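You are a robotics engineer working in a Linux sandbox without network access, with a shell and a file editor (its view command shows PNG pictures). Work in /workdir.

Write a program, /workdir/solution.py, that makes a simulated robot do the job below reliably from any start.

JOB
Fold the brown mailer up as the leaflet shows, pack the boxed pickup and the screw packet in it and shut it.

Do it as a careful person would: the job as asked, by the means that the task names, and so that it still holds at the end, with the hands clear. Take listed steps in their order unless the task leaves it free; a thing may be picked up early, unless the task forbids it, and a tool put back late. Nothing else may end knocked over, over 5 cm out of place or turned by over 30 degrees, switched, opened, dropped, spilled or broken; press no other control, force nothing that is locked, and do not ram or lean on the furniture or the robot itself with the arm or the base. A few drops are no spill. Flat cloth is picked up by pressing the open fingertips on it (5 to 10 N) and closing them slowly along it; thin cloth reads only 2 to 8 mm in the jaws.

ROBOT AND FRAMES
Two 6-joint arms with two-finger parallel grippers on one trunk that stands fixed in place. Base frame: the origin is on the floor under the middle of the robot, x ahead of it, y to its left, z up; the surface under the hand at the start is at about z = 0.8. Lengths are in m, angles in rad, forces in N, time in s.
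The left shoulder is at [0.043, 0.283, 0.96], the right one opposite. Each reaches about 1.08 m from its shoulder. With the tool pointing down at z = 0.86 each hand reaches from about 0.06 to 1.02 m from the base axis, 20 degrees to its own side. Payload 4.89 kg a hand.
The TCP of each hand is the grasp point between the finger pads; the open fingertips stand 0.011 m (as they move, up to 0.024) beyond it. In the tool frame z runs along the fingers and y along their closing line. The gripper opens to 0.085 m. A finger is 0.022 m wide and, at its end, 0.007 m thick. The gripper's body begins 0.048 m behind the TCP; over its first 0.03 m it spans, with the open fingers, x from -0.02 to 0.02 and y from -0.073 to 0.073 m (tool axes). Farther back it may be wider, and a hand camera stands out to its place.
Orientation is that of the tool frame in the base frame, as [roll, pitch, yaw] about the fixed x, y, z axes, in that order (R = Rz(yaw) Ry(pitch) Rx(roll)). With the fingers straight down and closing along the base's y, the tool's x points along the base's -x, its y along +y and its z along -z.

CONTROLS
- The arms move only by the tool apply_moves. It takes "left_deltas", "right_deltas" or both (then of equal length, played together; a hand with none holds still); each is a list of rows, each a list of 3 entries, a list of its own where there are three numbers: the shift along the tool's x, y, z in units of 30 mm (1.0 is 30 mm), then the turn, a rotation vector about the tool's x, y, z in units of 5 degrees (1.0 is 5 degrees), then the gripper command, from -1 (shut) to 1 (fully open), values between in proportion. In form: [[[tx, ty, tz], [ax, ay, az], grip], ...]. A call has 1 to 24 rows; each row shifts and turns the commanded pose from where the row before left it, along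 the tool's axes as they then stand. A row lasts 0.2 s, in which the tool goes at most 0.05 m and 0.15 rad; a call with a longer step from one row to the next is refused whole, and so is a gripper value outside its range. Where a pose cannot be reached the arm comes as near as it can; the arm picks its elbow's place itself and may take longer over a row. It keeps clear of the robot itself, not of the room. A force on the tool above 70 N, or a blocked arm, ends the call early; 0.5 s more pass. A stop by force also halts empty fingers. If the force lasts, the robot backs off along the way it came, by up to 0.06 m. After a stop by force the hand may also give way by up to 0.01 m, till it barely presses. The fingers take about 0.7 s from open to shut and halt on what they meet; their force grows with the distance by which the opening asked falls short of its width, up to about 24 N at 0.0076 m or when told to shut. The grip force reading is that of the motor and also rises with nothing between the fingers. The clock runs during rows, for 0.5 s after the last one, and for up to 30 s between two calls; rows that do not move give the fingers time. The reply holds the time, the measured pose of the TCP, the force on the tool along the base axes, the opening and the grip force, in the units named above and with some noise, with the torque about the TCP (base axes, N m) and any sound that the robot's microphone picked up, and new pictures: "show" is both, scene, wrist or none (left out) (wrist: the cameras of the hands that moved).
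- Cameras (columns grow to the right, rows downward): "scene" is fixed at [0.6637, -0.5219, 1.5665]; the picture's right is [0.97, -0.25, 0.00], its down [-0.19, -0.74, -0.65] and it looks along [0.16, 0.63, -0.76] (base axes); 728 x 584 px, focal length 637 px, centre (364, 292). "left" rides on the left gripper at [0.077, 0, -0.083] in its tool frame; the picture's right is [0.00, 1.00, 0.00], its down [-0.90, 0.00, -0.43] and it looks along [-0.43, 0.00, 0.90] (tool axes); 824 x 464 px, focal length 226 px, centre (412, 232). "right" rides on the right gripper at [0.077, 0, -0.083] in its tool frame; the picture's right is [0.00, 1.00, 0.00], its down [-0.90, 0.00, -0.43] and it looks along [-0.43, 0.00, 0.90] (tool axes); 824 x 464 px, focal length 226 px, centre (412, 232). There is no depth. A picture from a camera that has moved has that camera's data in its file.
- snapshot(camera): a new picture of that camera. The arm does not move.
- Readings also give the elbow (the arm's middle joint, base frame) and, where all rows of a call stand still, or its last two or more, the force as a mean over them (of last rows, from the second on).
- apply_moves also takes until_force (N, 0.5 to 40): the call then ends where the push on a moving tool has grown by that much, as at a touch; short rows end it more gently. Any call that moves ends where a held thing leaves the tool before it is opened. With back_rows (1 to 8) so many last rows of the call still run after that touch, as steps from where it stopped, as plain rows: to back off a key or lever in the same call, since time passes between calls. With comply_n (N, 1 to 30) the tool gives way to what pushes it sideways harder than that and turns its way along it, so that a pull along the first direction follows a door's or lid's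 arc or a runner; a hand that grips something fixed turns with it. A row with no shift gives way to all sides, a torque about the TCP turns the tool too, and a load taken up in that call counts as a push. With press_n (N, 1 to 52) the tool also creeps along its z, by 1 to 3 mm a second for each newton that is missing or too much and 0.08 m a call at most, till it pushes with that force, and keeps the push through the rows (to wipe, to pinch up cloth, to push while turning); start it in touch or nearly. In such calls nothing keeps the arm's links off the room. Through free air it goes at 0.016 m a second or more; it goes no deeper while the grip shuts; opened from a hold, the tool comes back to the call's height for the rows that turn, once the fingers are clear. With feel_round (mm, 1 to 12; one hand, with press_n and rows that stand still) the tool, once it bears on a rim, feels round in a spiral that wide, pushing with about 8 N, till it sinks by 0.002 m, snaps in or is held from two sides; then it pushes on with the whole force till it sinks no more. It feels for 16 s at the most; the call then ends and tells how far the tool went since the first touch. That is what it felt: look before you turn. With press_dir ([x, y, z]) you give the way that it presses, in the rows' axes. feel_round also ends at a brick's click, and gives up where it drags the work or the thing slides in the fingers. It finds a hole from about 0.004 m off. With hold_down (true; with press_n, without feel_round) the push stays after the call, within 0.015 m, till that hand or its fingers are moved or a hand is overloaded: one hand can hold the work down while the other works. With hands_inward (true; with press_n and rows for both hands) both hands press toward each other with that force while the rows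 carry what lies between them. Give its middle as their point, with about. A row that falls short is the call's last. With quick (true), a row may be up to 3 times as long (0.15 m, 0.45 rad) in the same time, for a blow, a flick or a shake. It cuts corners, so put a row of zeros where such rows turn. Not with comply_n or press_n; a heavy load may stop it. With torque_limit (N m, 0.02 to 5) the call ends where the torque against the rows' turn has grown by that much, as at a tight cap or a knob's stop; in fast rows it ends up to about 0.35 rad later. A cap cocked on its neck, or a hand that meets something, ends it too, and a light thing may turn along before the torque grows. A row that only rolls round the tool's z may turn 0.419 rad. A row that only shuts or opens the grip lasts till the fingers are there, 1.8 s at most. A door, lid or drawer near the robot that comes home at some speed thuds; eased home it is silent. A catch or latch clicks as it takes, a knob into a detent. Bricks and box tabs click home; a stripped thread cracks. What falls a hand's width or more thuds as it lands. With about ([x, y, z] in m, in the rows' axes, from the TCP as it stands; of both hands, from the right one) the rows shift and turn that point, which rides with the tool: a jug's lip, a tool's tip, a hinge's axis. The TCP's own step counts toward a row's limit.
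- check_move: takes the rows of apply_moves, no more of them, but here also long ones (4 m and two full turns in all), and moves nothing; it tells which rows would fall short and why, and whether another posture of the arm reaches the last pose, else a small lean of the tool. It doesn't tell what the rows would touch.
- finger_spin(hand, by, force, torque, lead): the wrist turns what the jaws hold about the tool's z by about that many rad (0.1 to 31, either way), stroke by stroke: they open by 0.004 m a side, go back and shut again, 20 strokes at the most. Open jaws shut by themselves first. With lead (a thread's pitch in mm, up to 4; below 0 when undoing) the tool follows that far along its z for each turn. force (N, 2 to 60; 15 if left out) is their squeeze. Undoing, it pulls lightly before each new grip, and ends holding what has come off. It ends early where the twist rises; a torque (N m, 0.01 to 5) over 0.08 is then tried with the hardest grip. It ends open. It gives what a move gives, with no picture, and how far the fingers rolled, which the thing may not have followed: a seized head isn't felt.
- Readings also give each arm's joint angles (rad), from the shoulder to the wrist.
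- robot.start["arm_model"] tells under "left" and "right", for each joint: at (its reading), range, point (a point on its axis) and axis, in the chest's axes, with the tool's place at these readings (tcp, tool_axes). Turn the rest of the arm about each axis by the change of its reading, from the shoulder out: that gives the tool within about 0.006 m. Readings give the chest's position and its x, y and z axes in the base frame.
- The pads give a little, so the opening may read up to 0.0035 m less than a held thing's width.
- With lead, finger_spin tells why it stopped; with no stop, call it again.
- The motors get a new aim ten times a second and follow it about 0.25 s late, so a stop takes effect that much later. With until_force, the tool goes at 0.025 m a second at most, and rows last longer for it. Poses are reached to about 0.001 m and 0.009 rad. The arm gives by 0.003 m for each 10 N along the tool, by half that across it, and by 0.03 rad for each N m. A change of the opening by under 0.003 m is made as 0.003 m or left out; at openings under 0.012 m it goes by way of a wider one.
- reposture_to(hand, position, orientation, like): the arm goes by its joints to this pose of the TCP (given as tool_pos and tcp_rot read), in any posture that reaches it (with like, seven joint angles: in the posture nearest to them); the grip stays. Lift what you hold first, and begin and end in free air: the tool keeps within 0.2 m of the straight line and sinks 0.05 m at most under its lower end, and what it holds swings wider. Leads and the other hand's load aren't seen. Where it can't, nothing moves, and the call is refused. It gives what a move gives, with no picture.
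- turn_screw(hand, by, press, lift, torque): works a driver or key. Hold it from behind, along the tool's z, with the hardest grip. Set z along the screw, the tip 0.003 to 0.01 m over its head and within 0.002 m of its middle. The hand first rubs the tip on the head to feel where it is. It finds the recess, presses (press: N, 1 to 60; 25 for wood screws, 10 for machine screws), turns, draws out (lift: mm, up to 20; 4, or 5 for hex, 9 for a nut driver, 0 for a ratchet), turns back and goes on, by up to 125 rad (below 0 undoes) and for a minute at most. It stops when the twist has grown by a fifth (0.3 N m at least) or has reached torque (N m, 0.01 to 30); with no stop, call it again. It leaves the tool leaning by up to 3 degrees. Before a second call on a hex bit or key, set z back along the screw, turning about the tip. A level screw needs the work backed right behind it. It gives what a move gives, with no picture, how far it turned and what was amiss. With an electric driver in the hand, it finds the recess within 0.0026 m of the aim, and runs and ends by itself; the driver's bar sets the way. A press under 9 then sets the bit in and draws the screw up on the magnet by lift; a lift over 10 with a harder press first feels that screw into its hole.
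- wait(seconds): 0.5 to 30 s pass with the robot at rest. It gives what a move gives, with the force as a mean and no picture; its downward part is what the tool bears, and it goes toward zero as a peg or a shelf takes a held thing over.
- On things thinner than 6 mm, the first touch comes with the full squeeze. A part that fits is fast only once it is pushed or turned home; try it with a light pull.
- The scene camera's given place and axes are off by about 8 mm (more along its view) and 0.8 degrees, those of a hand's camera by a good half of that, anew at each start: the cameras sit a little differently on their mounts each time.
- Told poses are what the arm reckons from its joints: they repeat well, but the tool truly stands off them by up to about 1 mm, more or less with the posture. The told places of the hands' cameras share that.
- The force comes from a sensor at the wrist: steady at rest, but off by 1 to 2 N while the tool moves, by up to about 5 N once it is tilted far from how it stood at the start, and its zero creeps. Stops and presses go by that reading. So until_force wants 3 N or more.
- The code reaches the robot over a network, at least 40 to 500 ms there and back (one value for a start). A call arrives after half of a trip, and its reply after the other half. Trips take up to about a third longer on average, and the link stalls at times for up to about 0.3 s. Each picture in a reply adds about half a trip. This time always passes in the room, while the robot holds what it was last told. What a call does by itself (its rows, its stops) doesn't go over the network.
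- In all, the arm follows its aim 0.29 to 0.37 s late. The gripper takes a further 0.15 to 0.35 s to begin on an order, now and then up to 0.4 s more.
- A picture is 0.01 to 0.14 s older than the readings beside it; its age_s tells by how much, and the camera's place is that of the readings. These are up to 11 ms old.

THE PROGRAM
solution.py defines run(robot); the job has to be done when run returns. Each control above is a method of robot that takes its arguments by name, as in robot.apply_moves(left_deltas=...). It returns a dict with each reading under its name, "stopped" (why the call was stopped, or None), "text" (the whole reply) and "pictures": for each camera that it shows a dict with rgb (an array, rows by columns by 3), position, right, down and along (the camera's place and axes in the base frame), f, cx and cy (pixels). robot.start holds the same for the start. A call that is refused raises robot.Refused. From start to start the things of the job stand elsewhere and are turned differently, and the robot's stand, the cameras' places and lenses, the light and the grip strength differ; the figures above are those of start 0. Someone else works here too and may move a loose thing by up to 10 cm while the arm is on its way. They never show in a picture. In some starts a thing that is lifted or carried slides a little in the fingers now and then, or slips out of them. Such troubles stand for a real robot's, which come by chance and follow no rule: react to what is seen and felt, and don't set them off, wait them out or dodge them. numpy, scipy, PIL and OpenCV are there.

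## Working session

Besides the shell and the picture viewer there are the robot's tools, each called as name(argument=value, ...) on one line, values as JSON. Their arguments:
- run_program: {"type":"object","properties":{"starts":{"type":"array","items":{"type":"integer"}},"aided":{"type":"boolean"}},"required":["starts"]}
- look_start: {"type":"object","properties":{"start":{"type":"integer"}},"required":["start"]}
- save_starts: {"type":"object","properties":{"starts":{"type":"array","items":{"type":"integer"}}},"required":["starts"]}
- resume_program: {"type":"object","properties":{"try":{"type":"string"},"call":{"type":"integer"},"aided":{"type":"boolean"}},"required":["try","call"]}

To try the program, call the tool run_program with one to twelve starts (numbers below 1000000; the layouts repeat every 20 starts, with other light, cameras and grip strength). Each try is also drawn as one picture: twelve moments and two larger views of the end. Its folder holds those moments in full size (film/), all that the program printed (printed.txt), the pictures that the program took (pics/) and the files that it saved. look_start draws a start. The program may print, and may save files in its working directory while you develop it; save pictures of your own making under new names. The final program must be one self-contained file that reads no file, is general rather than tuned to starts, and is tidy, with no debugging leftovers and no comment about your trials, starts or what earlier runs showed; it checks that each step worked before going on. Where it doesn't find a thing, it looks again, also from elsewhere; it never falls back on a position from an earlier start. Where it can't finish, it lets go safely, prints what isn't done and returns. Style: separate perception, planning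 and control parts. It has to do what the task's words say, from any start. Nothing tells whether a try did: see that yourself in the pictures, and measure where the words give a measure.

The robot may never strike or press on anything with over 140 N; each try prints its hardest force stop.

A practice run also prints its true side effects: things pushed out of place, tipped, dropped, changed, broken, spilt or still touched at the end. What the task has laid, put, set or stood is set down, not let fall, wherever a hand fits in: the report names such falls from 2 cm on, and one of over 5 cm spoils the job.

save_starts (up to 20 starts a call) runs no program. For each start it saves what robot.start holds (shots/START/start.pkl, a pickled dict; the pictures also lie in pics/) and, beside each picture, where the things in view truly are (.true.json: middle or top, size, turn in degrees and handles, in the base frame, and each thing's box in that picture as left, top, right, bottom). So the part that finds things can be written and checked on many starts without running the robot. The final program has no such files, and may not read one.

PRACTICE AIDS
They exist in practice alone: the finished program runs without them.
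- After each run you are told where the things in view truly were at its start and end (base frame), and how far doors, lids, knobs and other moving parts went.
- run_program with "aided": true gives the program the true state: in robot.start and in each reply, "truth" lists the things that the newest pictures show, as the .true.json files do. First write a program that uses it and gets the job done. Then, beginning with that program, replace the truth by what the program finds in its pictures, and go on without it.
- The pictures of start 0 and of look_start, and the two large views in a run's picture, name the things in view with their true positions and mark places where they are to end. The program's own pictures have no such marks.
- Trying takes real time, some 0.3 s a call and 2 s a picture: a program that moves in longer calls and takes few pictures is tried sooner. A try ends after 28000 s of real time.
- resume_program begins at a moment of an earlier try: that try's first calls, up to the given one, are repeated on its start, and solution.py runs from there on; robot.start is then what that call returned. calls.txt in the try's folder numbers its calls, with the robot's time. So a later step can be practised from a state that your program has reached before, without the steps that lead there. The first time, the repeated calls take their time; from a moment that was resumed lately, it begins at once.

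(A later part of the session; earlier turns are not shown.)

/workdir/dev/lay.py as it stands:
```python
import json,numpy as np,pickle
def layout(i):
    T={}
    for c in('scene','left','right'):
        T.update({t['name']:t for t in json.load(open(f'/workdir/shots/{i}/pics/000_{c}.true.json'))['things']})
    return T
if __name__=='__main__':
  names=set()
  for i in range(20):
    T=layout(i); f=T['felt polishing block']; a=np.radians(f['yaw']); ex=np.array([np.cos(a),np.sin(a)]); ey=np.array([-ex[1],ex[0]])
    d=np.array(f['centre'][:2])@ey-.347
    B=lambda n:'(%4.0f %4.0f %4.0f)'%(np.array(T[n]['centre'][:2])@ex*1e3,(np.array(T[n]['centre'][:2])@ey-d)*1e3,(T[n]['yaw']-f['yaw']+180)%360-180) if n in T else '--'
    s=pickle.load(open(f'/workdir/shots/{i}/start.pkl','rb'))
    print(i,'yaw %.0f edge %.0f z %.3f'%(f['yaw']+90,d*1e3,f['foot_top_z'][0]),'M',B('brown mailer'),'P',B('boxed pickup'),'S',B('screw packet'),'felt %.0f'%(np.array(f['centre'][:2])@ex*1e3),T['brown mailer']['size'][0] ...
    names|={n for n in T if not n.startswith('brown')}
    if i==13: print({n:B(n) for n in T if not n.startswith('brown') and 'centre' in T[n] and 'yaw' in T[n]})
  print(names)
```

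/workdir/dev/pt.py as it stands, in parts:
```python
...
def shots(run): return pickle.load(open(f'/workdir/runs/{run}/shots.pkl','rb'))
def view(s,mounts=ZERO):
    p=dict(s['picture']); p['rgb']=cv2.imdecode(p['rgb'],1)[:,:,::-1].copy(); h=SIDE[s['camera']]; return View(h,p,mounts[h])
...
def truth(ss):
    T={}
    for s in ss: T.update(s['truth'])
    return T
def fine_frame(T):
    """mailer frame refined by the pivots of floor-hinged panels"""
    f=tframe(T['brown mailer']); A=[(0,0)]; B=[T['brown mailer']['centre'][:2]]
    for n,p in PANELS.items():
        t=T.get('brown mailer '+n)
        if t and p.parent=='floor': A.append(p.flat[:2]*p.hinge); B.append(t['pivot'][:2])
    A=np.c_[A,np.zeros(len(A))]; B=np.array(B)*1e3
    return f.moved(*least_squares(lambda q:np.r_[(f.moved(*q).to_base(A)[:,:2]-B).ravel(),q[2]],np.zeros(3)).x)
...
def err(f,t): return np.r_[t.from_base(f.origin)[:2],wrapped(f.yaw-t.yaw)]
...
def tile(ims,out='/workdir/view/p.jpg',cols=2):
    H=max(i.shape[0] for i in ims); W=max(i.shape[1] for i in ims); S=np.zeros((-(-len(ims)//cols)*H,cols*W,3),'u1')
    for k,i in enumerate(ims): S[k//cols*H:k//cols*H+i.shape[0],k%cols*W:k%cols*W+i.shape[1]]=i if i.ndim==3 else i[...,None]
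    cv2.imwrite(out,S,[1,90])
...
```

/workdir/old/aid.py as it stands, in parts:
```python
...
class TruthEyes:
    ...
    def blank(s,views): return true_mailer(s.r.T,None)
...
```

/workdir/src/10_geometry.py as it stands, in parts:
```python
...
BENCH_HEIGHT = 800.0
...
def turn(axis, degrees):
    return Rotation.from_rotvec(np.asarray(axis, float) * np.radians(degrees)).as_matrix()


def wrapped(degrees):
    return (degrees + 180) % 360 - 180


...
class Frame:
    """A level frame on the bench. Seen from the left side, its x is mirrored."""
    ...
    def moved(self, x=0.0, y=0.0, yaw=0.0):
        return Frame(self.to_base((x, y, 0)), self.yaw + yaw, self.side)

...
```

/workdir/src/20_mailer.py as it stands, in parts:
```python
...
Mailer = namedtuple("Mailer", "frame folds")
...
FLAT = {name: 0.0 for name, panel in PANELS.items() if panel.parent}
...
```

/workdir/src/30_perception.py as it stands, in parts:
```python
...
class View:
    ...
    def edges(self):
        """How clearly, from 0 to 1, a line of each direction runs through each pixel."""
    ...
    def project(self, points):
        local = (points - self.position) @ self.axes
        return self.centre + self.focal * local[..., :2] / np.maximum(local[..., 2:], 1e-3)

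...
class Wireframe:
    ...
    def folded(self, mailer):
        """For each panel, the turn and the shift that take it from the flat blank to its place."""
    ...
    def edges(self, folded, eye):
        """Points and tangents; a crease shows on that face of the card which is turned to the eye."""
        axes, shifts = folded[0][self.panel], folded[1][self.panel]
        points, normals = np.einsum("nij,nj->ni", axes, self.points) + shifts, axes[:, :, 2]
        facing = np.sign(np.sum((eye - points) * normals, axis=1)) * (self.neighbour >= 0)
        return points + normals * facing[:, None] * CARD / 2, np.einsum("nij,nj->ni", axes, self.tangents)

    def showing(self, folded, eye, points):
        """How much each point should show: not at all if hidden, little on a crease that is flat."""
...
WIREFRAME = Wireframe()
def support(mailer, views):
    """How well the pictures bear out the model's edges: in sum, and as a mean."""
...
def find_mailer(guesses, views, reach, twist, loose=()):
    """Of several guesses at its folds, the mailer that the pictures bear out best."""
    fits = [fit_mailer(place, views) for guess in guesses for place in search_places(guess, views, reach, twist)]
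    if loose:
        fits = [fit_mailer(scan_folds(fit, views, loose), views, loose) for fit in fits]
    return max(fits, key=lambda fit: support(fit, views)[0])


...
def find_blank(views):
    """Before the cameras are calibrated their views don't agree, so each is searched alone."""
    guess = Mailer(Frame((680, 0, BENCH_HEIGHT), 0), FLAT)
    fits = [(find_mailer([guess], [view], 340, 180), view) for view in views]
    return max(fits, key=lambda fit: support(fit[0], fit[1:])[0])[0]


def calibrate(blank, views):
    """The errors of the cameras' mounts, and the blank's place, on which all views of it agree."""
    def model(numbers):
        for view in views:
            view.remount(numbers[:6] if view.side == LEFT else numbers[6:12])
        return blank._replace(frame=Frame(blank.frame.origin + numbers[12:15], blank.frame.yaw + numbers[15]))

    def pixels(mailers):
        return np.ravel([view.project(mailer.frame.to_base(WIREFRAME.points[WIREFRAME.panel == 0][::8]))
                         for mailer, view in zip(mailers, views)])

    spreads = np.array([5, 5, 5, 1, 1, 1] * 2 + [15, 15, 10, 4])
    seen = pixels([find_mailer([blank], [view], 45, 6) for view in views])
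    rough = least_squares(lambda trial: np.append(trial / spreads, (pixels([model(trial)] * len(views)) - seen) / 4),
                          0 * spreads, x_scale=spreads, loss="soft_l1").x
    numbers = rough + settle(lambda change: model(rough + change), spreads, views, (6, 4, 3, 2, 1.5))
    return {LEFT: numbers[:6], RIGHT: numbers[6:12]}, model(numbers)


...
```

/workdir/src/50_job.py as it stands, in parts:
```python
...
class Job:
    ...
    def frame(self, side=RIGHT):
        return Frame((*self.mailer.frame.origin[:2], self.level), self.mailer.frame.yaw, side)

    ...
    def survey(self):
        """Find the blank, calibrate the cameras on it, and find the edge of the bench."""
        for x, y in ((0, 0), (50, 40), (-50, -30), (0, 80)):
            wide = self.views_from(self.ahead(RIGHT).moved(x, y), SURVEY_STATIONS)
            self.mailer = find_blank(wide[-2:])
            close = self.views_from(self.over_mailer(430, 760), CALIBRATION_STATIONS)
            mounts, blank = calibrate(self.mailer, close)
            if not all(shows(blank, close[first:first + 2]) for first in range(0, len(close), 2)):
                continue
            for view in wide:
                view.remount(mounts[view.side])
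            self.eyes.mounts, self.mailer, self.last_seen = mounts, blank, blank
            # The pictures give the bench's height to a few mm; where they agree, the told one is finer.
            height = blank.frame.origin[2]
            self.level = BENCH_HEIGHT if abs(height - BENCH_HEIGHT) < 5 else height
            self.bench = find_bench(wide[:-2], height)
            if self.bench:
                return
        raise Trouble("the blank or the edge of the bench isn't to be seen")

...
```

```bash
cd /workdir && cat src/35_planning.py; cat src/40_arms.py
```

```text
# ---------------------------------------------------------------------------
# Planning. Paths are laid out for the right hand; a frame seen from the left
# side mirrors them. Card springs back about halfway, so folds go far past square.
# ---------------------------------------------------------------------------

HUB = (0.0, 30.0)
OVERHANG_PLACE, TURNING_PLACE = 68.0, 188.0
GRASP_HEIGHT = 6.0

# Stations of the hands for pictures: fingertips, attitude and opening.
SURVEY_STATIONS = (((190, 430, 290), (10, 10), 85), ((190, 560, 290), (10, 25), 85), ((190, 640, 280), (10, -20), 85))
CALIBRATION_STATIONS = (((195, 50, 195), (28, -5, -90), 0), ((90, 0, 130), (25, 0, 0), 0),
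                        ((190, 0, 110), (25, 0, -170), 0), ((130, 40, 170), (15, 0, -90), 0))
ITEM_STATIONS = (((190, 700, 250), (0, -25), 85), ((330, 680, 250), (5, -20), 85), ((70, 720, 250), (10, -25), 85),
                 ((260, 560, 250), (10, -5), 85), ((130, 760, 250), (15, 0), 85))

Grasp = namedtuple("Grasp", "hover pose width laid")


class Crease:
    """A hinge line: a point on it, the way its panel lies when flat and the way it folds."""

    def __init__(self, point, flat, folded):
        self.point, self.flat, self.folded = (np.array(v, float) for v in (point, flat, folded))

    def direction(self, angle):
        return self.flat * np.cos(np.radians(angle)) + self.folded * np.sin(np.radians(angle))

    def swing(self, angle):
        return turn(np.cross(self.flat, self.folded), angle)

    def at(self, angle, radius):
        return self.point + radius * self.direction(angle)

    def outside(self, angle, radius, gap=0.0):
        return self.at(angle, radius) - self.direction(angle + 90) * (CARD / 2 + gap)

    def behind(self, angle, radius, axes):
        """Where shut fingertips stand when they touch the panel's outer face."""
        across = np.abs(self.direction(angle + 90) @ axes)
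        return self.outside(angle, radius, PAD_HALF_WIDTH * across[0] + PAD_THICKNESS * across[1])


SIDE_CREASE = Crease((HALF_LENGTH, 0, CARD / 2), X, Z)
LID_CREASE = Crease((0, HALF_WIDTH, WALL + CARD / 2), Z, -Y)


def wall_crease(end, x):
    return Crease((x, end * HALF_WIDTH, CARD / 2), end * Y, Z)


def wing_crease(lid):
    return Crease(LID_CREASE.at(lid, 46) + 77 * X, X, LID_CREASE.direction(lid + 90))


def tuck_crease(lid):
    return Crease(LID_CREASE.at(lid, 89.5), LID_CREASE.direction(lid), LID_CREASE.direction(lid + 90))


def between(keys, step=6.0):
    """Rows of numbers from key to key, with the first number changing by `step` at most."""
    keys = np.array(keys, float)
    rows = [keys[0]]
    for a, b in zip(keys, keys[1:]):
        rows += list(np.linspace(a, b, 1 + max(1, int(np.ceil(abs(b[0] - a[0]) / step))))[1:])
    return rows


def sweep(frame, crease, keys):
    """Shut fingertips push a panel round. Keys: fold angle, radius and the hand's attitude."""
    return [frame.pose(crease.behind(angle, radius, attitude(*lean)), attitude(*lean))
            for angle, radius, *lean in between(keys)]


def raised(pose, by):
    return pose._replace(position=pose.position + Z * by)


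def drawn_back(pose, by):
    return pose._replace(position=pose.position - pose.axes[:, 2] * by)


def lookout(frame):
    return frame.pose((195, 50, 195), attitude(28, -5, -90))


def look_stations(stand):
    """From before the mailer, or behind it where the robot is in the way; then from beside it."""
    first = ((195, -60, 195), (28, -21), 0) if stand.origin[0] > 460 else ((195, 100, 195), (28, 11), 0)
    return first, ((195, 20, 195), (28, -5), 0)


def place_ahead(bench, inside):
    """The place straight before the robot that lies so far inside the bench's edge."""
    inward = bench.axes[:, 1]
    return Frame([(bench.origin @ inward + inside) / inward[0], 0, bench.origin[2]], bench.yaw)


def work_place(bench, distance, deepest):
    wanted = bench.from_base([distance, 0, bench.origin[2]])[1]
    return Frame(place_ahead(bench, np.clip(wanted, OVERHANG_PLACE + 12, deepest)).origin, -90)


def next_slide(blank, bench):
    """Where the hands take the blank next: clear of the other things, round, then to the edge."""
    hub, goal = blank.moved(*HUB), place_ahead(bench, OVERHANG_PLACE).moved(*HUB)
    twist = wrapped(goal.yaw - blank.yaw)
    off = goal.from_base(hub.origin)
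    if abs(twist) < 3.5 and abs(off[0]) < 30 and abs(off[1]) < 5:
        return None
    if abs(twist) > 20:
        goal = place_ahead(bench, TURNING_PLACE)
        twist = np.clip(twist, -70, 70) if goal.from_base(hub.origin)[1] < 45 else 0.0
    return Frame(hub.origin, -90 - twist / 2), Frame(goal.origin, -90 + twist / 2)


def slide_path(start, end, side):
    """The blank lags a little behind the fingertips that drag it, so they go farther."""
    frames = [Frame(start.origin + (end.origin - start.origin) * share,
                    start.yaw + (end.yaw - start.yaw) * share, side) for share in np.linspace(0, 1.09, 13)]
    return [frame.pose((88, 0, CARD), attitude()) for frame in frames]


def holding_pose(frame, x, y, lean):
    return frame.pose((x, y, CARD), attitude(*lean), at=(PAD_HALF_WIDTH, 0, 0))


def front_pinch(frame, angle, opening=0.0, lift=0.0, roll=0.0):
    tilt = turn(Y, roll)
    point = tilt @ wall_crease(FRONT, 35).at(angle, 30) + Z * lift
    return frame.pose(point, tilt @ attitude(22, angle - 90, 0), opening)


def hook_front_path(frame):
    """A finger's side takes the front wall by the edge that overhangs the bench."""
    crease, lean = wall_crease(FRONT, 40), (10, -25, -90)
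    hook = [frame.pose(crease.at(angle, radius), attitude(*lean), at=(-PAD_HALF_WIDTH, 0, -16))
            for angle, radius in between([(0, 68), (1, 59), (50, 58)])]
    return hook + sweep(frame, crease, [(60, 45, *lean), (100, 48, *lean), (80, 48, *lean), (30, 54, *lean), (18, 72, *lean)])


def crease_front_path(frame):
    return sweep(frame, wall_crease(FRONT, 40),
                 [(18, 72, 10, -25, -90), (30, 54, 10, -25, -90), (60, 48, 10, -25, -90), (110, 46, 15, -20, -90),
                  (140, 41, 15, -10, -90), (155, 41, 15, -10, -90)])


def lift_back_paths(frame):
    """The way in under the lid of the tilted blank, and from there up."""
    crease, axes = wall_crease(BACK, 52), turn(Z, 28) @ attitude(56, 0, -180)
    under = [frame.pose((105, 245, 24), axes), frame.pose((52, 212, 22), axes)]
    return under, [frame.pose(crease.behind(angle, 170, axes), axes) for angle, in between([(12,), (97,)])]


def stand_back_path(frame, x, back, goal):
    """A finger's side pushes the back wall up by the far edge of the tuck flap."""
    return [frame.pose(wall_crease(BACK, x).at(angle, radius), attitude(12, 0, -90), at=(12, 0, -20))
            for angle, radius in between([(back - 5, 212), (back - 2, 200), (goal, 200)])]


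def crease_back_path(frame, back):
    return stand_back_path(frame, -40, back, 88) + sweep(
        frame, wall_crease(BACK, -40), [(100, 182, 12, 0, -90), (128, 182, 12, 15, -90), (131, 120, 12, 15, -90),
                                        (134, 46, 12, 15, -90), (152, 43, 12, 15, -90)])


def ear_path(frame, end, wall):
    crease = Crease(wall_crease(end, 85).at(wall, 17), X, -end * Y)
    away = end == BACK
    start = frame.pose(crease.point + (22, end * 48, 0), attitude(48, 0, -90))
    return [start] + sweep(frame, crease,
                           [(-20, 31, 48, 0, -90), (30, 31, 48, -8 * away, -90), (60, 29, 42, -20 * away, -90),
                            (90, 27, 30, -24 * away, -90), (130, 29, 18, -20 * away, -90),
                            (166 + 4 * away, 31, 15, -4 - 12 * away, -90)])


def lift_side_paths(frame):
    """The way in under the side flap of the tilted mailer, and from there up."""
    under = [frame.pose((x, 0, z), attitude(58, 0, -180))
             for x, z in ((260, 130), (250, 40), (235, 26), (200, 26))]
    up = [frame.pose(SIDE_CREASE.at(angle, 125), attitude(lean, 0, -180), at=(12, 0, -22))
          for angle, lean in between([(22, 58), (40, 58), (55, 40)])]
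    return under, up + sweep(frame, SIDE_CREASE, [(62, 105, 38, 0, -180), (96, 105, 38, 0, -180)])


def astride(frame, inner, height, opening):
    """Jaws over the side wall, with the inner finger's face at x = `inner`."""
    return frame.pose((inner + opening / 2, -4, CARD + height), attitude(0, -18, -90), opening)


def roll_paths(frame):
    """One finger stands the side flap up and lays its end level; then both roll that down."""
    up = [frame.pose(SIDE_CREASE.at(angle, radius) - 9 * Y, attitude(lean, -18, -90), 70, at=(0, 50, -17))
          for angle, radius, lean in between([(28, 148, 25), (40, 126, 25), (85, 125, 0)])]
    top = Crease((85, 0, 61), Z, -X)
    over = [astride(frame, x + PAD_THICKNESS, z, 70)
            for x, _, z in (top.outside(angle, 50) for angle, in between([(10,), (88,)], 10))]
    return up + over, [astride(frame, *key) for key in ((42, 48, 80), (45, 32, 74), (53, 17, 57), (59, 11, 44))]


def roll_again_paths(frame):
    """The same for a flap that has sprung out curled; here the outer finger has to keep it up."""
    up = [frame.pose(SIDE_CREASE.outside(angle, radius) - 4 * Y, attitude(lean, -18, -90), gap, at=(0, -gap / 2, 0))
          for angle, radius, gap, lean in between([(30, 47, 85, 42), (60, 42, 80, 35), (88, 38, 62, 28)])]
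    return up, [astride(frame, *key) for key in ((42, 33, 54), (47, 24, 52), (53, 17, 50), (59, 11, 44))]


def bend_lid_path(frame):
    crease = Crease(LID_CREASE.point + 40 * X, Z, Y)
    return sweep(frame, crease, [(-14, 125, 12, -25, -90), (30, 125, 12, -10, -90), (68, 122, 12, 0, -90)])


def toward(place, shoulder):
    """A frame at the place, with y pointing away from the shoulder."""
    away = place.origin - shoulder
    return Frame(place.origin, np.degrees(np.arctan2(away[1], away[0])) - 90)


def plan_grasp(item, place, shoulder):
    """The camera stays on the robot's side of the hand, which leans back to reach far."""
    radial = toward(place, shoulder)
    quarter = min((k for k in range(4) if item.size[1 - k % 2] < 65),
                  key=lambda k: place.moved(yaw=90 * k).axes[:, 0] @ radial.axes[:, 1])
    width, frame = item.size[1 - quarter % 2], place.moved(yaw=90 * quarter)
    lean = np.interp(-radial.from_base(shoulder)[1], (740, 870), (-5, 15))
    axes = attitude(-lean * frame.axes[:, 0] @ radial.axes[:, 1], 0, 0)
    pose = frame.pose((0, 0, GRASP_HEIGHT), axes, width)._replace(opening=min(FULLY_OPEN, width + 26))
    return Grasp(pose._replace(position=pose.position + radial.axes @ (0, -40, 130)), pose, width,
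                 turn(Z, -90 * (quarter % 2)) @ axes)


def draw_nearer_path(item, place, shoulder):
    radial = toward(place, shoulder)
    axes = attitude(0, -np.interp(-radial.from_base(shoulder)[1], (890, 1020), (15, 45)))
    return [radial.pose((0, y, item.size[2]), axes, at=(PAD_HALF_WIDTH, 0, 0)) for y in (0, -60)]


def way_into_box(frame, grasp):
    """Round the lid and over the side wall, low, so that nothing can fall far."""
    return [frame.pose((x, y, z + GRASP_HEIGHT), grasp.laid, grasp.width)._replace(opening=grasp.width - 9)
            for x, y, z in ((240, 200, 42), (220, 0, 42), (160, 0, 76), (0, 0, 76), (0, 0, 0))]


def lid_pinch(frame, lid):
    return frame.pose(LID_CREASE.at(lid, 44) + 60 * X, attitude(68, -lid, -180), 60)


def wing_path(frame, lid):
    crease, axes = wing_crease(lid), attitude(68, -lid, -180)
    return [frame.pose(crease.behind(angle, radius, crease.swing(follow) @ axes), crease.swing(follow) @ axes)
            for angle, radius, follow in between([(-30, 42, 0), (64, 41, 0), (120, 39, 5), (167, 38, 24)], 8)]


def over_lid(backward):
    return attitude(20, backward, -180)


def tuck_path(frame, lid):
    crease = tuck_crease(lid)
    begin = [frame.pose(crease.at(angle, 52) + (-15, 12, -14), over_lid(5))
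             for angle, in between([(-22,), (28,)], 8)]
    return begin + [frame.pose(crease.behind(angle, radius, over_lid(lean)) - 15 * X, over_lid(lean))
                    for angle, radius, lean in between([(38, 42, 5), (80, 41, 20), (134, 40, 10)])]


def tuck_pinch(frame, lid, tuck):
    return frame.pose(tuck_crease(lid).at(tuck, 14) - 15 * X, over_lid(-lid - tuck), 50)


def shut_paths(frame, lid):
    """The open jaws cradle lid and tuck, swing them over the rim, and press the lid down."""
    def cradle(angle, tuck, rear, front):
        a, b = LID_CREASE.outside(angle, 89.5 - rear), tuck_crease(angle).outside(tuck, front)
        lean = -np.degrees(np.arctan2(a[2] - b[2], a[1] - b[1]))
        return frame.pose((a + b) / 2, over_lid(lean), np.linalg.norm(a - b), at=(0, 0, 4))

    catch = [frame.pose(tuck_crease(lid).outside(tuck, radius), over_lid(lean - lid), gap, at=(0, -gap / 2 - 1, 4))
             for tuck, radius, gap, lean in between([(56, 39, 70, 15), (90, 35, 62, 18), (120, 35, 48, 12)])]
    swing = [cradle(*key) for key in between([(lid, 133, 33, 39), (62, 133, 33, 39), (66, 123, 33, 33),
                                              (70, 107, 33, 21)], 3)]
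    press = [frame.pose(LID_CREASE.outside(angle, 56), over_lid(lean), gap, at=(0, gap / 2, 4))
             for angle, gap, lean in between([(70, 38, -15), (74, 50, -20), (93, 60, -32)], 1.5)]
    return catch, swing, press


def backstop(frame):
    return frame.pose(wall_crease(BACK, 0).outside(90, 35, PAD_THICKNESS + 2), attitude(30, 30, 0))


def press_home_path(frame, lid):
    return sweep(frame, LID_CREASE, [(lid - 10, 66, 0, -8, -90), (93.5, 66, 0, -8, -90)])


# ---------------------------------------------------------------------------
# Control
# ---------------------------------------------------------------------------

Pace = namedtuple("Pace", "mm degrees")
FAST, CARRYING, STEADY = Pace(36, 8), Pace(20, 6), Pace(14, 5)
BRISK, SLOW, CREEP = Pace(10, 5), Pace(6, 4), Pace(2.5, 2)
ROWS_PER_CALL = 24
TOUCH, LOST = "as much as was asked", "left the tool"


class Trouble(Exception):
    """A step did not go as planned."""


class Leg:
    """The straight way between two poses. On a half turn the camera passes on the robot's side."""

    def __init__(self, a, b):
        before, after = (np.degrees(np.arctan2(-pose.axes[1, 0], -pose.axes[0, 0])) for pose in (a, b))
        self.a, self.b, self.swing = a, b, after - before if abs(after - before) > 160 else 0.0
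        self.spin = Rotation.from_matrix((turn(Z, self.swing) @ a.axes).T @ b.axes).as_rotvec(degrees=True)

    def rows(self, pace):
        return int(np.ceil(max(np.linalg.norm(self.b.position - self.a.position) / pace.mm,
                               (abs(self.swing) + np.linalg.norm(self.spin)) / pace.degrees, 1)))

    def at(self, share):
        a, b = self.a, self.b
        return Pose(a.position + (b.position - a.position) * share,
                    turn(Z, self.swing * share) @ a.axes @ turn(self.spin, share),
                    a.opening + (b.opening - a.opening) * share)


class Arms:
    """Turns lists of poses into rows and keeps track of what each hand was last told."""

    def __init__(self, robot):
        self.robot = robot
        self.reading = robot.start
        self.told = {side: self.measured(side) for side in HAND}
        self.clicked = False
        self.holding = {}

    def measured(self, side):
        name = HAND[side]
        return Pose(1000 * np.array(self.reading[name + "_tool_pos"], float),
                    Rotation.from_euler("xyz", self.reading[name + "_tcp_rot"]).as_matrix(),
                    float(np.clip(1000 * self.reading[name + "_width"], 0, FULLY_OPEN)))

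    def force(self, side):
        return np.array(self.reading[HAND[side] + "_force"], float)

    def reaches(self, side, pose):
        rows = {HAND[side] + "_deltas": [self._row(self.told[side], pose)]}
        return "short" not in self.robot.check_move(**rows)["text"]

    def move(self, side, path, pace=FAST, feel=None):
        return self.move_both({side: path}, pace, feel)

    def move_both(self, paths, pace=FAST, feel=None):
        """Follow the paths. With `feel` (N), stop at such a touch and return True."""
        steps = self._subdivide({s: p if isinstance(p, list) else [p] for s, p in paths.items()}, pace)
        count = len(next(iter(steps.values()))) - 1
        options = {"until_force": feel} if feel else {}
        for first in range(0, count, ROWS_PER_CALL):
            part = {side: poses[first:first + ROWS_PER_CALL + 1] for side, poses in steps.items()}
            rows = {HAND[side] + "_deltas": [self._row(a, b) for a, b in zip(poses, poses[1:])]
                    for side, poses in part.items()}
            self.reading = self.robot.apply_moves(**rows, **options)
            self.clicked |= "click" in self.reading["text"]
            short = re.search(".*out of reach.*", self.reading["text"])
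            stop = self.reading["stopped"] or (short and short.group())
            if not stop:
                self.told.update({side: poses[-1] for side, poses in part.items()})
                continue
            idle = {side: [self.told[side]] for side in HAND if side not in steps}
            done = first + self._note_stop(part, stop)
            if feel and TOUCH in stop:
                return True
            if LOST not in stop or any(f"{HAND[side]} hand" in stop for side in self.holding):
                raise Trouble(stop)
            # Card that slides out from between the fingers is no reason to halt a fold.
            rest = {side: poses[min(done + 1, count):] for side, poses in steps.items()}
            return self.move_both({**idle, **rest}, pace, feel)
        return False

    def rest(self, seconds):
        self.reading = self.robot.wait(seconds=float(seconds))

    def grip(self, side, opening):
        self.move(side, [self.told[side]._replace(opening=opening)] * 3)

    def shift(self, side, by, pace=FAST, feel=None):
        pose = self.told[side]
        return self.move(side, pose._replace(position=pose.position + by), pace, feel)

    def back_out(self, side, distance, pace=STEADY):
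        self.shift(side, -distance * self.told[side].axes[:, 2], pace)

    def _subdivide(self, paths, pace):
        steps = {side: [self.told[side]] for side in paths}
        for index in range(max(map(len, paths.values()))):
            legs = {side: Leg(steps[side][-1], path[min(index, len(path) - 1)]) for side, path in paths.items()}
            count = max(leg.rows(pace) for leg in legs.values())
            for side, leg in legs.items():
                steps[side] += [leg.at(row / count) for row in range(1, count + 1)]
        return steps

    @staticmethod
    def _row(a, b):
        shift = a.axes.T @ (b.position - a.position) / 30
        spin = Rotation.from_matrix(a.axes.T @ b.axes).as_rotvec(degrees=True) / 5
        return [shift.tolist(), spin.tolist(), float(np.clip(2 * b.opening / FULLY_OPEN - 1, -1, 1))]

    def _note_stop(self, part, stop):
        """Take up the pose from which the next call will start; return the row that stopped."""
        row = re.search(r"row (\d+)", stop)
        if self.reading["stopped"] and TOUCH not in stop:
            self.told = {side: self.measured(side)._replace(opening=self.told[side].opening) for side in HAND}
        for side, poses in part.items():
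            index = min(int(row.group(1)), len(poses) - 1) if row else len(poses) - 1
            a, b, now = poses[index - 1], poses[index], self.measured(side)
            line = b.position - a.position
            if TOUCH in stop and line @ line > 1e-6 and np.allclose(a.axes, b.axes):
                along = (now.position - a.position) @ line / (line @ line)
                self.told[side] = b._replace(position=a.position + line * along)
            else:
                self.told[side] = now._replace(opening=b.opening)
        return index
```

```bash
cd /workdir && cat dev/aid.py; ls runs | tail -40
```

```text
import pickle,time
class Spy:
    def __init__(s,r): s.r=r; s.start=r.start; s.Refused=r.Refused; s.n=0; s.shots=[]; s.tag=''; s.T={t['name']:t for t in r.start.get('truth',[])}; s.new={}; s.real='chest position' in r.start; s.fmax=0; s.log=[]
    def __getattr__(s,k):
        f=getattr(s.r,k)
        def g(**kw):
            o=f(**kw); s.n+=1
            if k=='apply_moves':
                s.fmax=max(s.fmax,*[np.linalg.norm(o[h+'_force']) for h in HAND.values()])
                s.log.append((s.n,s.tag,{a:b for a,b in o.items() if a not in('pictures','truth','text')}))
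                for l in o['text'].splitlines():
                    if not re.match(r'(left|right)(_| joints)|time_s|chest|truth',l) and l.strip() and 'as much as was asked' not in l: s.said.append('#%d %s'%(s.n,'click' if 'click' in l else 'lost' if LOST in l else l[:100]))
            if k=='snapshot':
                new={t['name']:t for t in o.get('truth',[])}; s.T.update(new); s.new.update(new)
                if s.real:
                    p=dict(o['pictures'][kw['camera']]); p['rgb']=cv2.imencode('.png',p['rgb'][:,:,::-1],[16,1])[1]; j=s.job
                    s.shots.append(dict(n=s.n,tag=s.tag,camera=kw['camera'],picture=p,truth=new,mounts=j.eyes.mounts,guess=plain(j.mailer),before=plain(j.last_seen)))
            return o
        return g
def plain(m): return m and (m.frame.origin.tolist(),m.frame.yaw,{k:float(v) for k,v in m.folds.items()})
def short(n): return ''.join(w[0] for w in n.split())
def true_mailer(T,guess):
    m=T.get('brown mailer'); f=Frame([m['centre'][0]*1000,m['centre'][1]*1000,800],m['yaw']) if m else guess.frame
    return Mailer(f,{n:T.get('brown mailer '+n,{'now':guess.folds[n] if guess else 0})['now'] for n in FLAT})
NAMES='survey hook front carry1 back1 back2 carry2 earsR earsL liftR sideR liftL sideL carry3 bend pack1 pack2 wingR tuck wingL shut'.split()
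class DevJob(Job):
    def perceive(s): Job.look(s)
    def look(s):
        r=s.arms.robot; tag=r.tag; r.tag='after '+tag; r.new={}; old,hope=s.last_seen,s.mailer
        try: s.perceive()
        finally: r.tag=tag
        m=s.mailer; t=true_mailer(r.new,m)
        def off(l,a,b,lim): d=[*b.from_base(a.origin)[:2],wrapped(a.yaw-b.yaw)]; return [l+'(%.0f %.0f %.0f)'%tuple(d)] if np.abs(d).max()>lim else []
        print(tag,'#%d'%r.n,*off('d',m.frame,hope.frame,3),*off('ERR',m.frame,t.frame,2),*[f'{short(n)}={a:.0f}'+(f'/{t.folds[n]:.0f}' if abs(a-t.folds[n])>4 else '') for n,a in m.folds.items() if abs(a-old.folds[n])>3 or abs(a-t.folds[n])>16],*(['F%.0f'%r.fmax] if r.fmax>30 else []),*r.said,end='; '); r.said=[]; r.fmax=0
    def state(s): return dict(bench=(s.bench.origin.tolist(),s.bench.yaw),mailer=plain(s.mailer),told={h:(p.position.tolist(),p.axes.tolist(),float(p.opening)) for h,p in s.arms.told.items()},n=s.arms.robot.n,mounts={h:v.tolist() for h,v in s.eyes.mounts.items()},shoulders={h:v.tolist() for h,v in s.shoulders.items()})
    def restore(s,S):
        s.bench=Frame(*S['bench']); s.level=800.; s.mailer=s.last_seen=Mailer(Frame(*S['mailer'][:2]),S['mailer'][2]); s.arms.robot.n=S['n']
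        s.arms.told={h:Pose(np.array(p[0]),np.array(p[1]),p[2]) for h,p in S['told'].items()}; s.eyes.mounts={h:np.array(v) for h,v in S['mounts'].items()}; s.shoulders={h:np.array(v) for h,v in S['shoulders'].items()}
def dev_run(robot,first,last,state=None,kind=None,after=None):
    r=Spy(robot); r.said=[]; j=r.job=(kind or DevJob)(r); states={}
    if state: j.restore(state)
    for k in range(NAMES.index(first),NAMES.index(last)+1):
        n=r.tag=NAMES[k]
        try:
            if k: j.carry_out(list(j.steps())[k-1])
            else: j.survey(); print('edge %.0f yaw %.1f z %.1f'%(j.bench.origin@j.bench.axes[:,1],j.bench.yaw+90,j.level),'#%d'%r.n,end='; ')
            states[n]=j.state()
            if after: after(n,j)
        except Exception as e:
            import traceback; print('FAILED',n,repr(e)[:200],[(f.name,f.lineno) for f in traceback.extract_tb(e.__traceback__)][1:],r.said); break
    if r.real: pickle.dump(r.shots,open('shots.pkl','wb')); pickle.dump(states,open('states.pkl','wb')); pickle.dump(r.log,open('log.pkl','wb'))
034_start13
035_start13
036_start13
037_start13
038_start1
039_start1
040_start1
040_start14
040_start3
041_start1
042_start1
043_start1
044_start1
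045_start1
046_start15
046_start17
046_start7
046_start9
047_start12
047_start15
047_start5
047_start8
048_start5
049_start5
050_start5
051_start0
051_start10
051_start11
051_start16
051_start18
051_start2
051_start4
051_start6
052_start1
052_start13
052_start14
052_start19
052_start3
052_start4
052_start9
```

```bash
cd /workdir && cat > dev/t_flip.py <<'EOF'
exec(open('/workdir/dev/pt.py').read())
runs=sys.argv[1:]
for run in runs:
    S=[s for s in shots(run) if s['tag']=='survey']
    if len(S)<14: print(run,len(S)); continue
    T=fine_frame(truth(S)); V=[view(s) for s in S[:14]]; wide,close=V[:6],V[6:14]
    guess0=Mailer(Frame((680,0,BENCH_HEIGHT),0),FLAT)
    print(run,len(S),'true',T.origin[:2],'%.0f'%T.yaw)
    for v in wide[-2:]:
        t=time.time(); f=find_mailer([guess0],[v],340,180)
        g=find_mailer([f._replace(frame=f.frame.moved(yaw=180))],[v],45,6)
        print('   ',err(f.frame,T),'%.1f %.2f'%support(f,[v]),'| flip',err(g.frame,T),'%.1f %.2f'%support(g,[v]),'%.1fs'%(time.time()-t))
EOF
python3 dev/t_flip.py 052_start13 052_start1 052_start3
```

```text
052_start13 14 true [ 629.  -101.6] -83
    [  1.5   2.4 179.3] 24.3 0.56 | flip [ 0.8  3.1 -0.4] 23.6 0.52 2.6s
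    [ 5.4  0.2 -0.4] 22.5 0.53 | flip [  4.9  -0.1 179.7] 17.4 0.52 2.7s
052_start1 14 true [583.6 -10.8] 2
    [-0.7  6.7  0. ] 13.1 0.51 | flip [ -0.5   8.6 179.4] 7.9 0.46 2.5s
    [ 1.8 -6.2  0.1] 17.5 0.55 | flip [  3.   -4.6 179.4] 1.9 0.40 2.7s
052_start3 14 true [705.2 116.4] 136
    [4.1 0.1 0.4] 36.5 0.60 | flip [   3.8    0.4 -179.7] 23.7 0.52 2.5s
    [-2.3  0.2 -0.2] 38.4 0.62 | flip [ -2.1   0.2 179.7] 25.6 0.54 2.5s
```

```bash
cd /workdir && cat > dev/t_flip2.py <<'EOF'
exec(open('/workdir/dev/pt.py').read())
run=sys.argv[1]
S=[s for s in shots(run) if s['tag']=='survey']
T=fine_frame(truth(S)); V=[view(s) for s in S[:14]]
m=Mailer(T,FLAT)
ims=[]
for v in V[4:14:1][:6]:
    im=v.rgb[:,:,::-1].copy(); F=WIREFRAME.folded(m); P,_=WIREFRAME.edges(F,v.position); w=WIREFRAME.showing(F,v.position,P)
    for p in v.project(P)[w>.2][::2]: cv2.circle(im,tuple(np.rint(p).astype(int)),1,(0,255,0),-1)
    ims.append(im)
tile(ims)
EOF
python3 dev/t_flip2.py 052_start13
```

```text
(no output)
```

View /workdir/view/p.jpg

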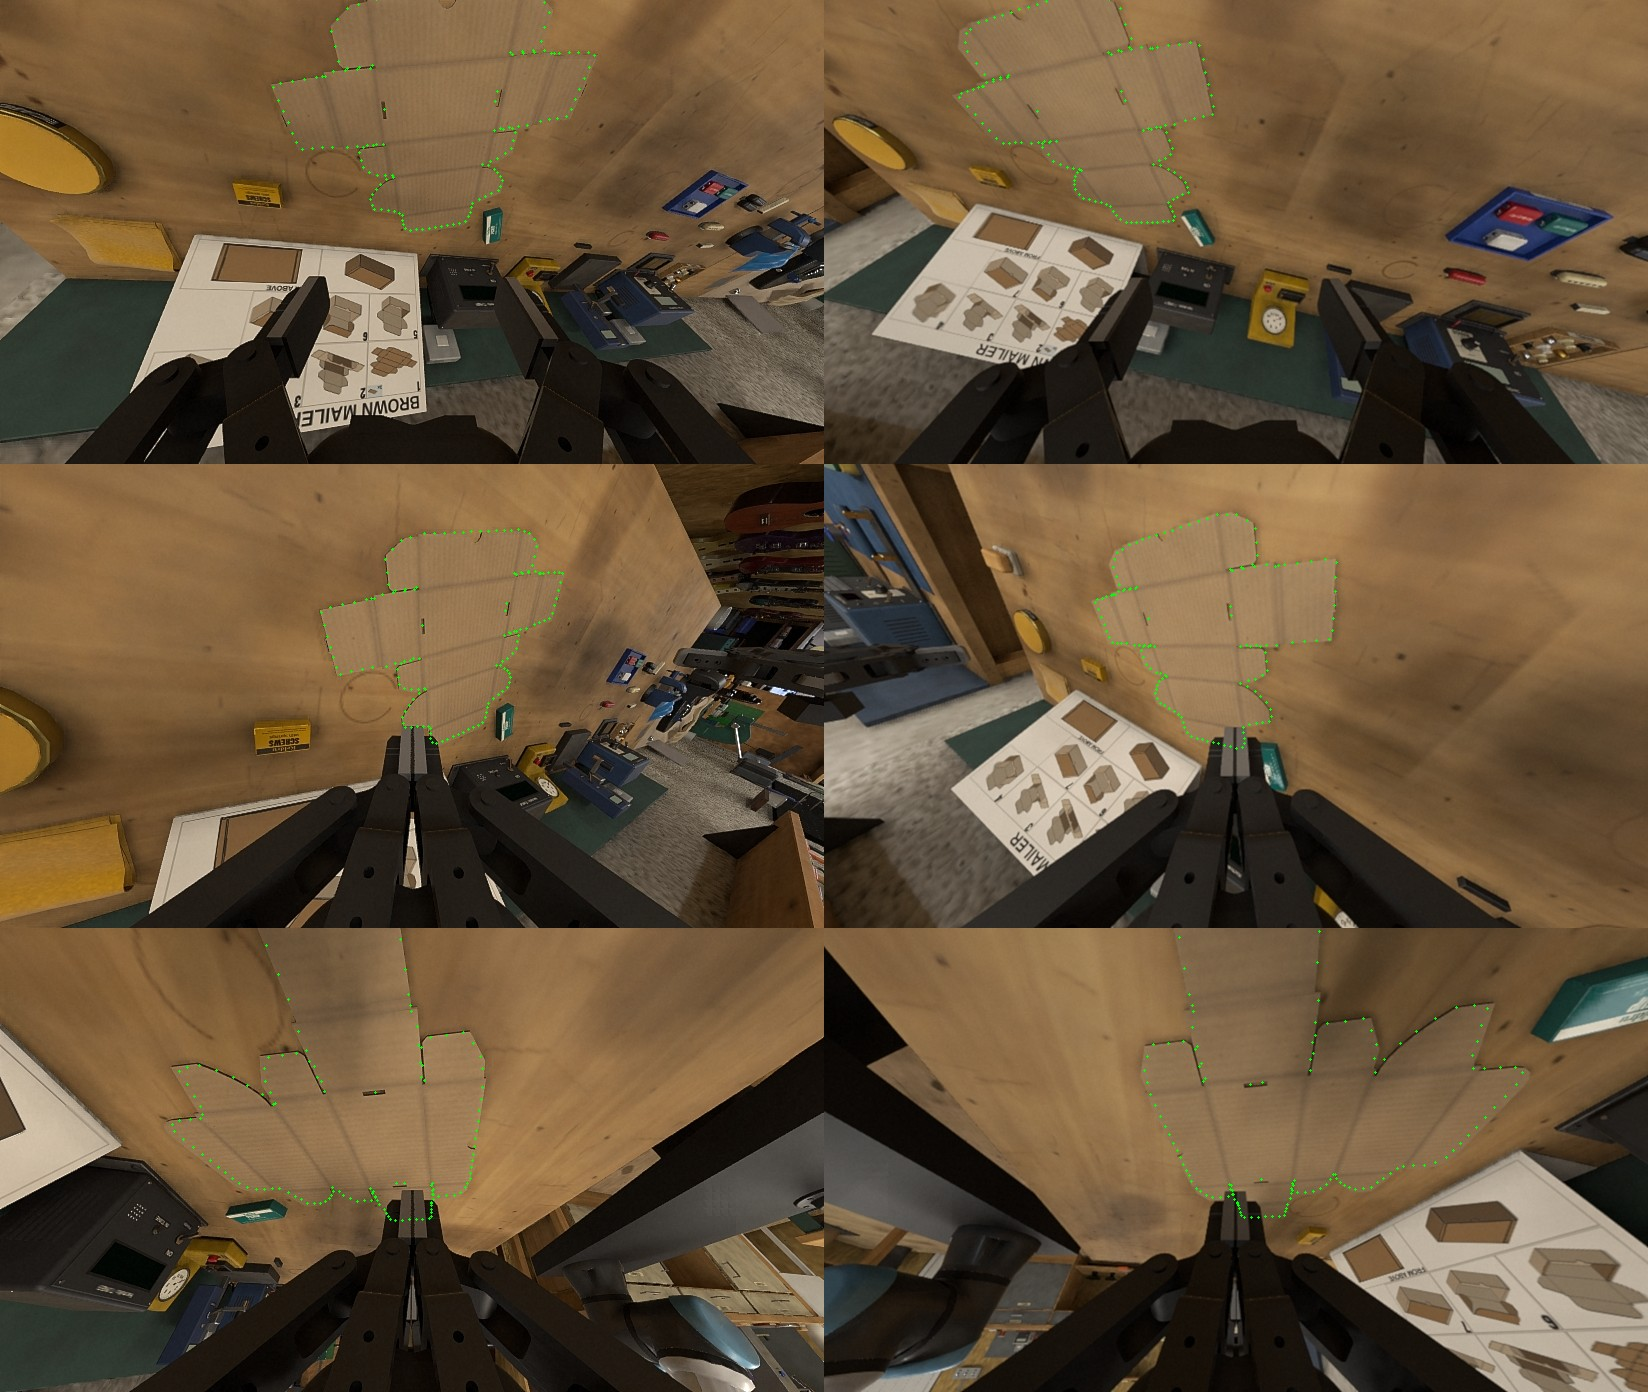

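```bash
cd /workdir && python3 - <<'EOF'
import re
p='src/30_perception.py'; t=open(p).read()
t=t.replace('''def calibrate(blank, views):
    """The errors''','''def right_way_round(blank, views):
    """But for its lid, the blank looks the same after half a turn."""
    return max(blank, blank._replace(frame=Frame(blank.frame.origin, wrapped(blank.frame.yaw + 180))),
               key=lambda guess: sum(support(find_mailer([guess], [view], 45, 6), [view])[0] for view in views))


def calibrate(blank, views):
    """The errors''')
open(p,'w').write(t)
p='src/50_job.py'; t=open(p).read()
t=t.replace("mounts, blank = calibrate(self.mailer, close)","mounts, blank = calibrate(right_way_round(self.mailer, close), close)")
open(p,'w').write(t)
EOF
cat > dev/t_flip.py <<'EOF'
exec(open('/workdir/dev/pt.py').read())
for run in sys.argv[1:]:
    S=[s for s in shots(run) if s['tag']=='survey']
    if len(S)<14: print(run,len(S)); continue
    T=fine_frame(truth(S[:14])); V=[view(s) for s in S[:14]]; wide,close=V[:6],V[6:14]
    b=find_blank(wide[-2:]); f=b._replace(frame=b.frame.moved(yaw=180))
    sc=[np.array([support(find_mailer([g],[v],45,6),[v])[0] for v in close]) for g in (b,f)]
    t=time.time(); r=right_way_round(b,close); dt=time.time()-t
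    M,c=calibrate(r,close); cf=c._replace(frame=c.frame.moved(yaw=180))
    print(run,len(S),T.origin[:2].round(),'%.0f'%T.yaw,'wide',err(b.frame,T),'sum %.0f/%.0f'%(sc[0].sum(),sc[1].sum()),'cal',err(c.frame,T),'%.0f/%.0f'%(support(c,close)[0],support(cf,close)[0]),'%.1fs'%dt,flush=True)
EOF
(python3 dev/t_flip.py $(cd runs; ls -d 046_* 047_* 051_start0 051_start10 051_start11) > /tmp/a.txt &
python3 dev/t_flip.py $(cd runs; ls -d 051_start1[68] 051_start[246] 052_*) > /tmp/b.txt; wait); sleep 20; cat /tmp/a.txt /tmp/b.txt
```

```text
046_start15 14 [610. 149.] 104 wide [10.4  2.9 -0.1] sum 112/85 cal [ 0.5 -0.2  0. ] 370/228 3.2s
046_start17 14 [ 758. -201.] 13 wide [ 8.1 -0.4  0.5] sum 373/232 cal [-0.3  0.1 -0.1] 406/252 3.0s
046_start7 14 [593.  77.] 65 wide [-2.9 -2.3 -0. ] sum 387/229 cal [0.1 0.2 0.1] 391/229 3.4s
046_start9 14 [816. 153.] 137 wide [-6.7  2.3  0. ] sum 309/208 cal [ 0.9 -0.1 -0.1] 400/235 3.3s
047_start12 14 [712. 116.] -62 wide [1.  2.3 0.1] sum 132/117 cal [ 0.1  0.6 -0.2] 384/226 3.4s
047_start15 14 [610. 149.] 104 wide [10.4  3.1 -0.1] sum 114/84 cal [ 0.5 -0.2  0. ] 369/227 3.3s
047_start5 14 [ 768. -108.] 79 wide [ 5.3 -5.2  0.2] sum 300/219 cal [ 1.   0.8 -0.1] 365/250 3.1s
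047_start8 14 [ 621. -180.] -65 wide [ 0.2  4.1 -0.1] sum 372/241 cal [0.3 0.  0.2] 419/255 2.9s
051_start0 14 [774. -11.] 68 wide [ 1.3 -5.7 -0.1] sum 131/96 cal [ 0.2  0.1 -0. ] 360/217 3.3s
051_start10 14 [696.   9.] 137 wide [-0.4  0.5 -0.4] sum 285/213 cal [ 0.5 -0.1 -0.2] 415/262 3.1s
051_start11 14 [721. -38.] 152 wide [ 3.   1.  -0.2] sum 190/144 cal [-0.6  0.2  0.1] 405/241 3.5s
051_start16 14 [ 639. -180.] 58 wide [-5.8 -2.  -0.2] sum 351/237 cal [-0.7  0.   0. ] 386/249 3.3s
051_start18 14 [695.  39.] -43 wide [-3.  -1.6  0.4] sum 106/94 cal [ 0.4 -0.  -0. ] 377/216 3.0s
051_start2 14 [693.  55.] 82 wide [ 1.2 -2.4 -0.5] sum 286/192 cal [-0.  -0.5  0. ] 399/247 3.3s
051_start4 14 [ 630. -122.] 75 wide [-1.7  8.1 -0.3] sum 267/182 cal [-0.1  0.3 -0.1] 387/227 3.4s
051_start6 14 [671. -95.] -103 wide [ 1.2  3.7 -0.1] sum 355/221 cal [ 0.1  0.  -0.1] 381/225 3.3s
052_start1 14 [584. -11.] 2 wide [ 1.8 -6.2  0.1] sum 226/129 cal [0.2 0.2 0.1] 383/228 3.3s
052_start13 14 [ 629. -102.] -83 wide [  1.5   2.4 179.3] sum 131/179 cal [0.5 0.6 0. ] 395/228 3.0s
052_start14 14 [728.  -5.] -67 wide [-1.3  8.9 -0.5] sum 356/210 cal [-0.1  0.5  0. ] 401/236 3.0s
052_start19 14 [ 713. -106.] 33 wide [-5.2 -4.9 -0.7] sum 396/257 cal [-0.3  0.5 -0. ] 415/263 3.4s
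052_start3 14 [705. 116.] 136 wide [-2.3  0.2 -0.2] sum 375/241 cal [ 0.1 -0.3  0.2] 388/245 3.2s
052_start4 14 [ 630. -122.] 75 wide [-1.6  8.1 -0.3] sum 268/181 cal [-0.1  0.3 -0.1] 386/226 3.4s
052_start9 14 [816. 153.] 137 wide [-6.9  2.3  0. ] sum 312/209 cal [ 0.9 -0.1 -0.1] 400/235 3.4s
```

```bash
cd /workdir && python3 - <<'EOF'
import re
p='src/30_perception.py'; t=open(p).read()
a=t.index('def right_way_round'); b=t.index('def calibrate')
t=t[:a]+'''def right_way_round(blank, views):
    """But for its lid, the blank looks the same after half a turn."""
    turned = blank._replace(frame=Frame(blank.frame.origin, wrapped(blank.frame.yaw + 180)))
    return max(blank, turned, key=lambda guess: support(guess, views)[0])


'''+t[b:]
open(p,'w').write(t)
p='src/50_job.py'; t=open(p).read()
t=t.replace("""            mounts, blank = calibrate(right_way_round(self.mailer, close), close)
""","""            _, blank = calibrate(self.mailer, close)
            mounts, blank = calibrate(right_way_round(blank, close), close)
""")
open(p,'w').write(t)
EOF
cat > dev/t_flip.py <<'EOF'
exec(open('/workdir/dev/pt.py').read())
for run in sys.argv[1:]:
    S=[s for s in shots(run) if s['tag']=='survey']
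    T=fine_frame(truth(S[:14])); out=[]
    for flip in (0,180):
        V=[view(s) for s in S[:14]]; wide,close=V[:6],V[6:14]
        if not flip: b=find_blank(wide[-2:])
        f=b._replace(frame=b.frame.moved(yaw=flip)); t=time.time()
        _,c=calibrate(f,close); cf=c._replace(frame=c.frame.moved(yaw=180)); s='%.0f/%.0f'%(support(c,close)[0],support(cf,close)[0])
        M,c=calibrate(right_way_round(c,close),close)
        out+=[s,err(c.frame,T),'z%.1f %.0f'%(c.frame.origin[2]-800,support(c,close)[0]),'%.0fs'%(time.time()-t),'|']
    print(run,*out,flush=True)
EOF
python3 dev/t_flip.py $(cd runs; ls -d 046_* 047_start12 047_start5 047_start8 051_start0 051_start10 051_start11) > /tmp/a.txt &
python3 dev/t_flip.py $(cd runs; ls -d 051_start1[68] 051_start[246] 052_start1* 052_start3) > /tmp/b.txt; wait; cat /tmp/a.txt /tmp/b.txt
```

```text
046_start15 370/228 [ 0.5 -0.2  0. ] z1.5 370 14s | 229/370 [ 0.5 -0.2  0. ] z1.5 370 14s |
046_start17 406/252 [-0.3  0.1 -0.1] z0.7 406 14s | 252/405 [-0.3  0.1 -0.1] z0.7 406 13s |
046_start7 391/229 [0.1 0.2 0.1] z2.5 391 12s | 229/390 [0.1 0.2 0.1] z2.5 391 12s |
046_start9 400/235 [ 0.9 -0.1 -0.1] z2.0 400 12s | 236/399 [ 0.9 -0.1 -0.1] z2.0 400 13s |
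047_start12 384/226 [ 0.1  0.6 -0.2] z0.1 384 12s | 226/384 [ 0.1  0.6 -0.2] z0.1 384 12s |
047_start5 365/250 [ 1.   0.8 -0.1] z2.8 365 13s | 250/365 [ 1.   0.8 -0.1] z2.8 365 13s |
047_start8 419/255 [0.3 0.  0.2] z1.9 419 13s | 255/418 [0.3 0.  0.2] z1.9 419 13s |
051_start0 360/217 [ 0.2  0.1 -0. ] z0.6 360 12s | 217/360 [ 0.2  0.1 -0. ] z0.6 360 13s |
051_start10 415/262 [ 0.5 -0.1 -0.2] z1.7 415 12s | 262/414 [ 0.5 -0.1 -0.2] z1.7 415 12s |
051_start11 405/241 [-0.6  0.2  0.1] z1.6 405 12s | 241/403 [-0.6  0.2  0.1] z1.6 405 11s |
051_start16 386/249 [-0.7  0.   0. ] z2.7 386 13s | 249/386 [-0.7  0.   0. ] z2.7 386 13s |
051_start18 377/216 [ 0.4 -0.  -0. ] z1.1 377 13s | 216/376 [ 0.4 -0.  -0. ] z1.1 377 12s |
051_start2 399/247 [-0.  -0.5  0. ] z0.8 399 12s | 248/398 [-0.  -0.5  0. ] z0.8 399 11s |
051_start4 387/227 [-0.1  0.3 -0.1] z1.2 387 12s | 228/387 [-0.1  0.3 -0.1] z1.2 387 12s |
051_start6 381/225 [ 0.1  0.  -0.1] z0.6 381 11s | 226/381 [ 0.1  0.  -0.1] z0.6 381 13s |
052_start1 383/228 [0.2 0.2 0.1] z1.2 383 12s | 228/382 [0.2 0.2 0.1] z1.2 383 13s |
052_start13 228/395 [0.6 0.6 0. ] z1.8 395 11s | 395/228 [0.6 0.6 0. ] z1.8 395 12s |
052_start14 401/236 [-0.1  0.5  0. ] z1.3 401 12s | 235/401 [-0.1  0.5  0. ] z1.3 401 12s |
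052_start19 415/263 [-0.4  0.5 -0. ] z1.0 415 11s | 264/414 [-0.4  0.5 -0. ] z1.0 415 11s |
052_start3 388/245 [ 0.1 -0.3  0.2] z0.7 388 12s | 246/387 [ 0.1 -0.3  0.2] z0.7 388 12s |
```

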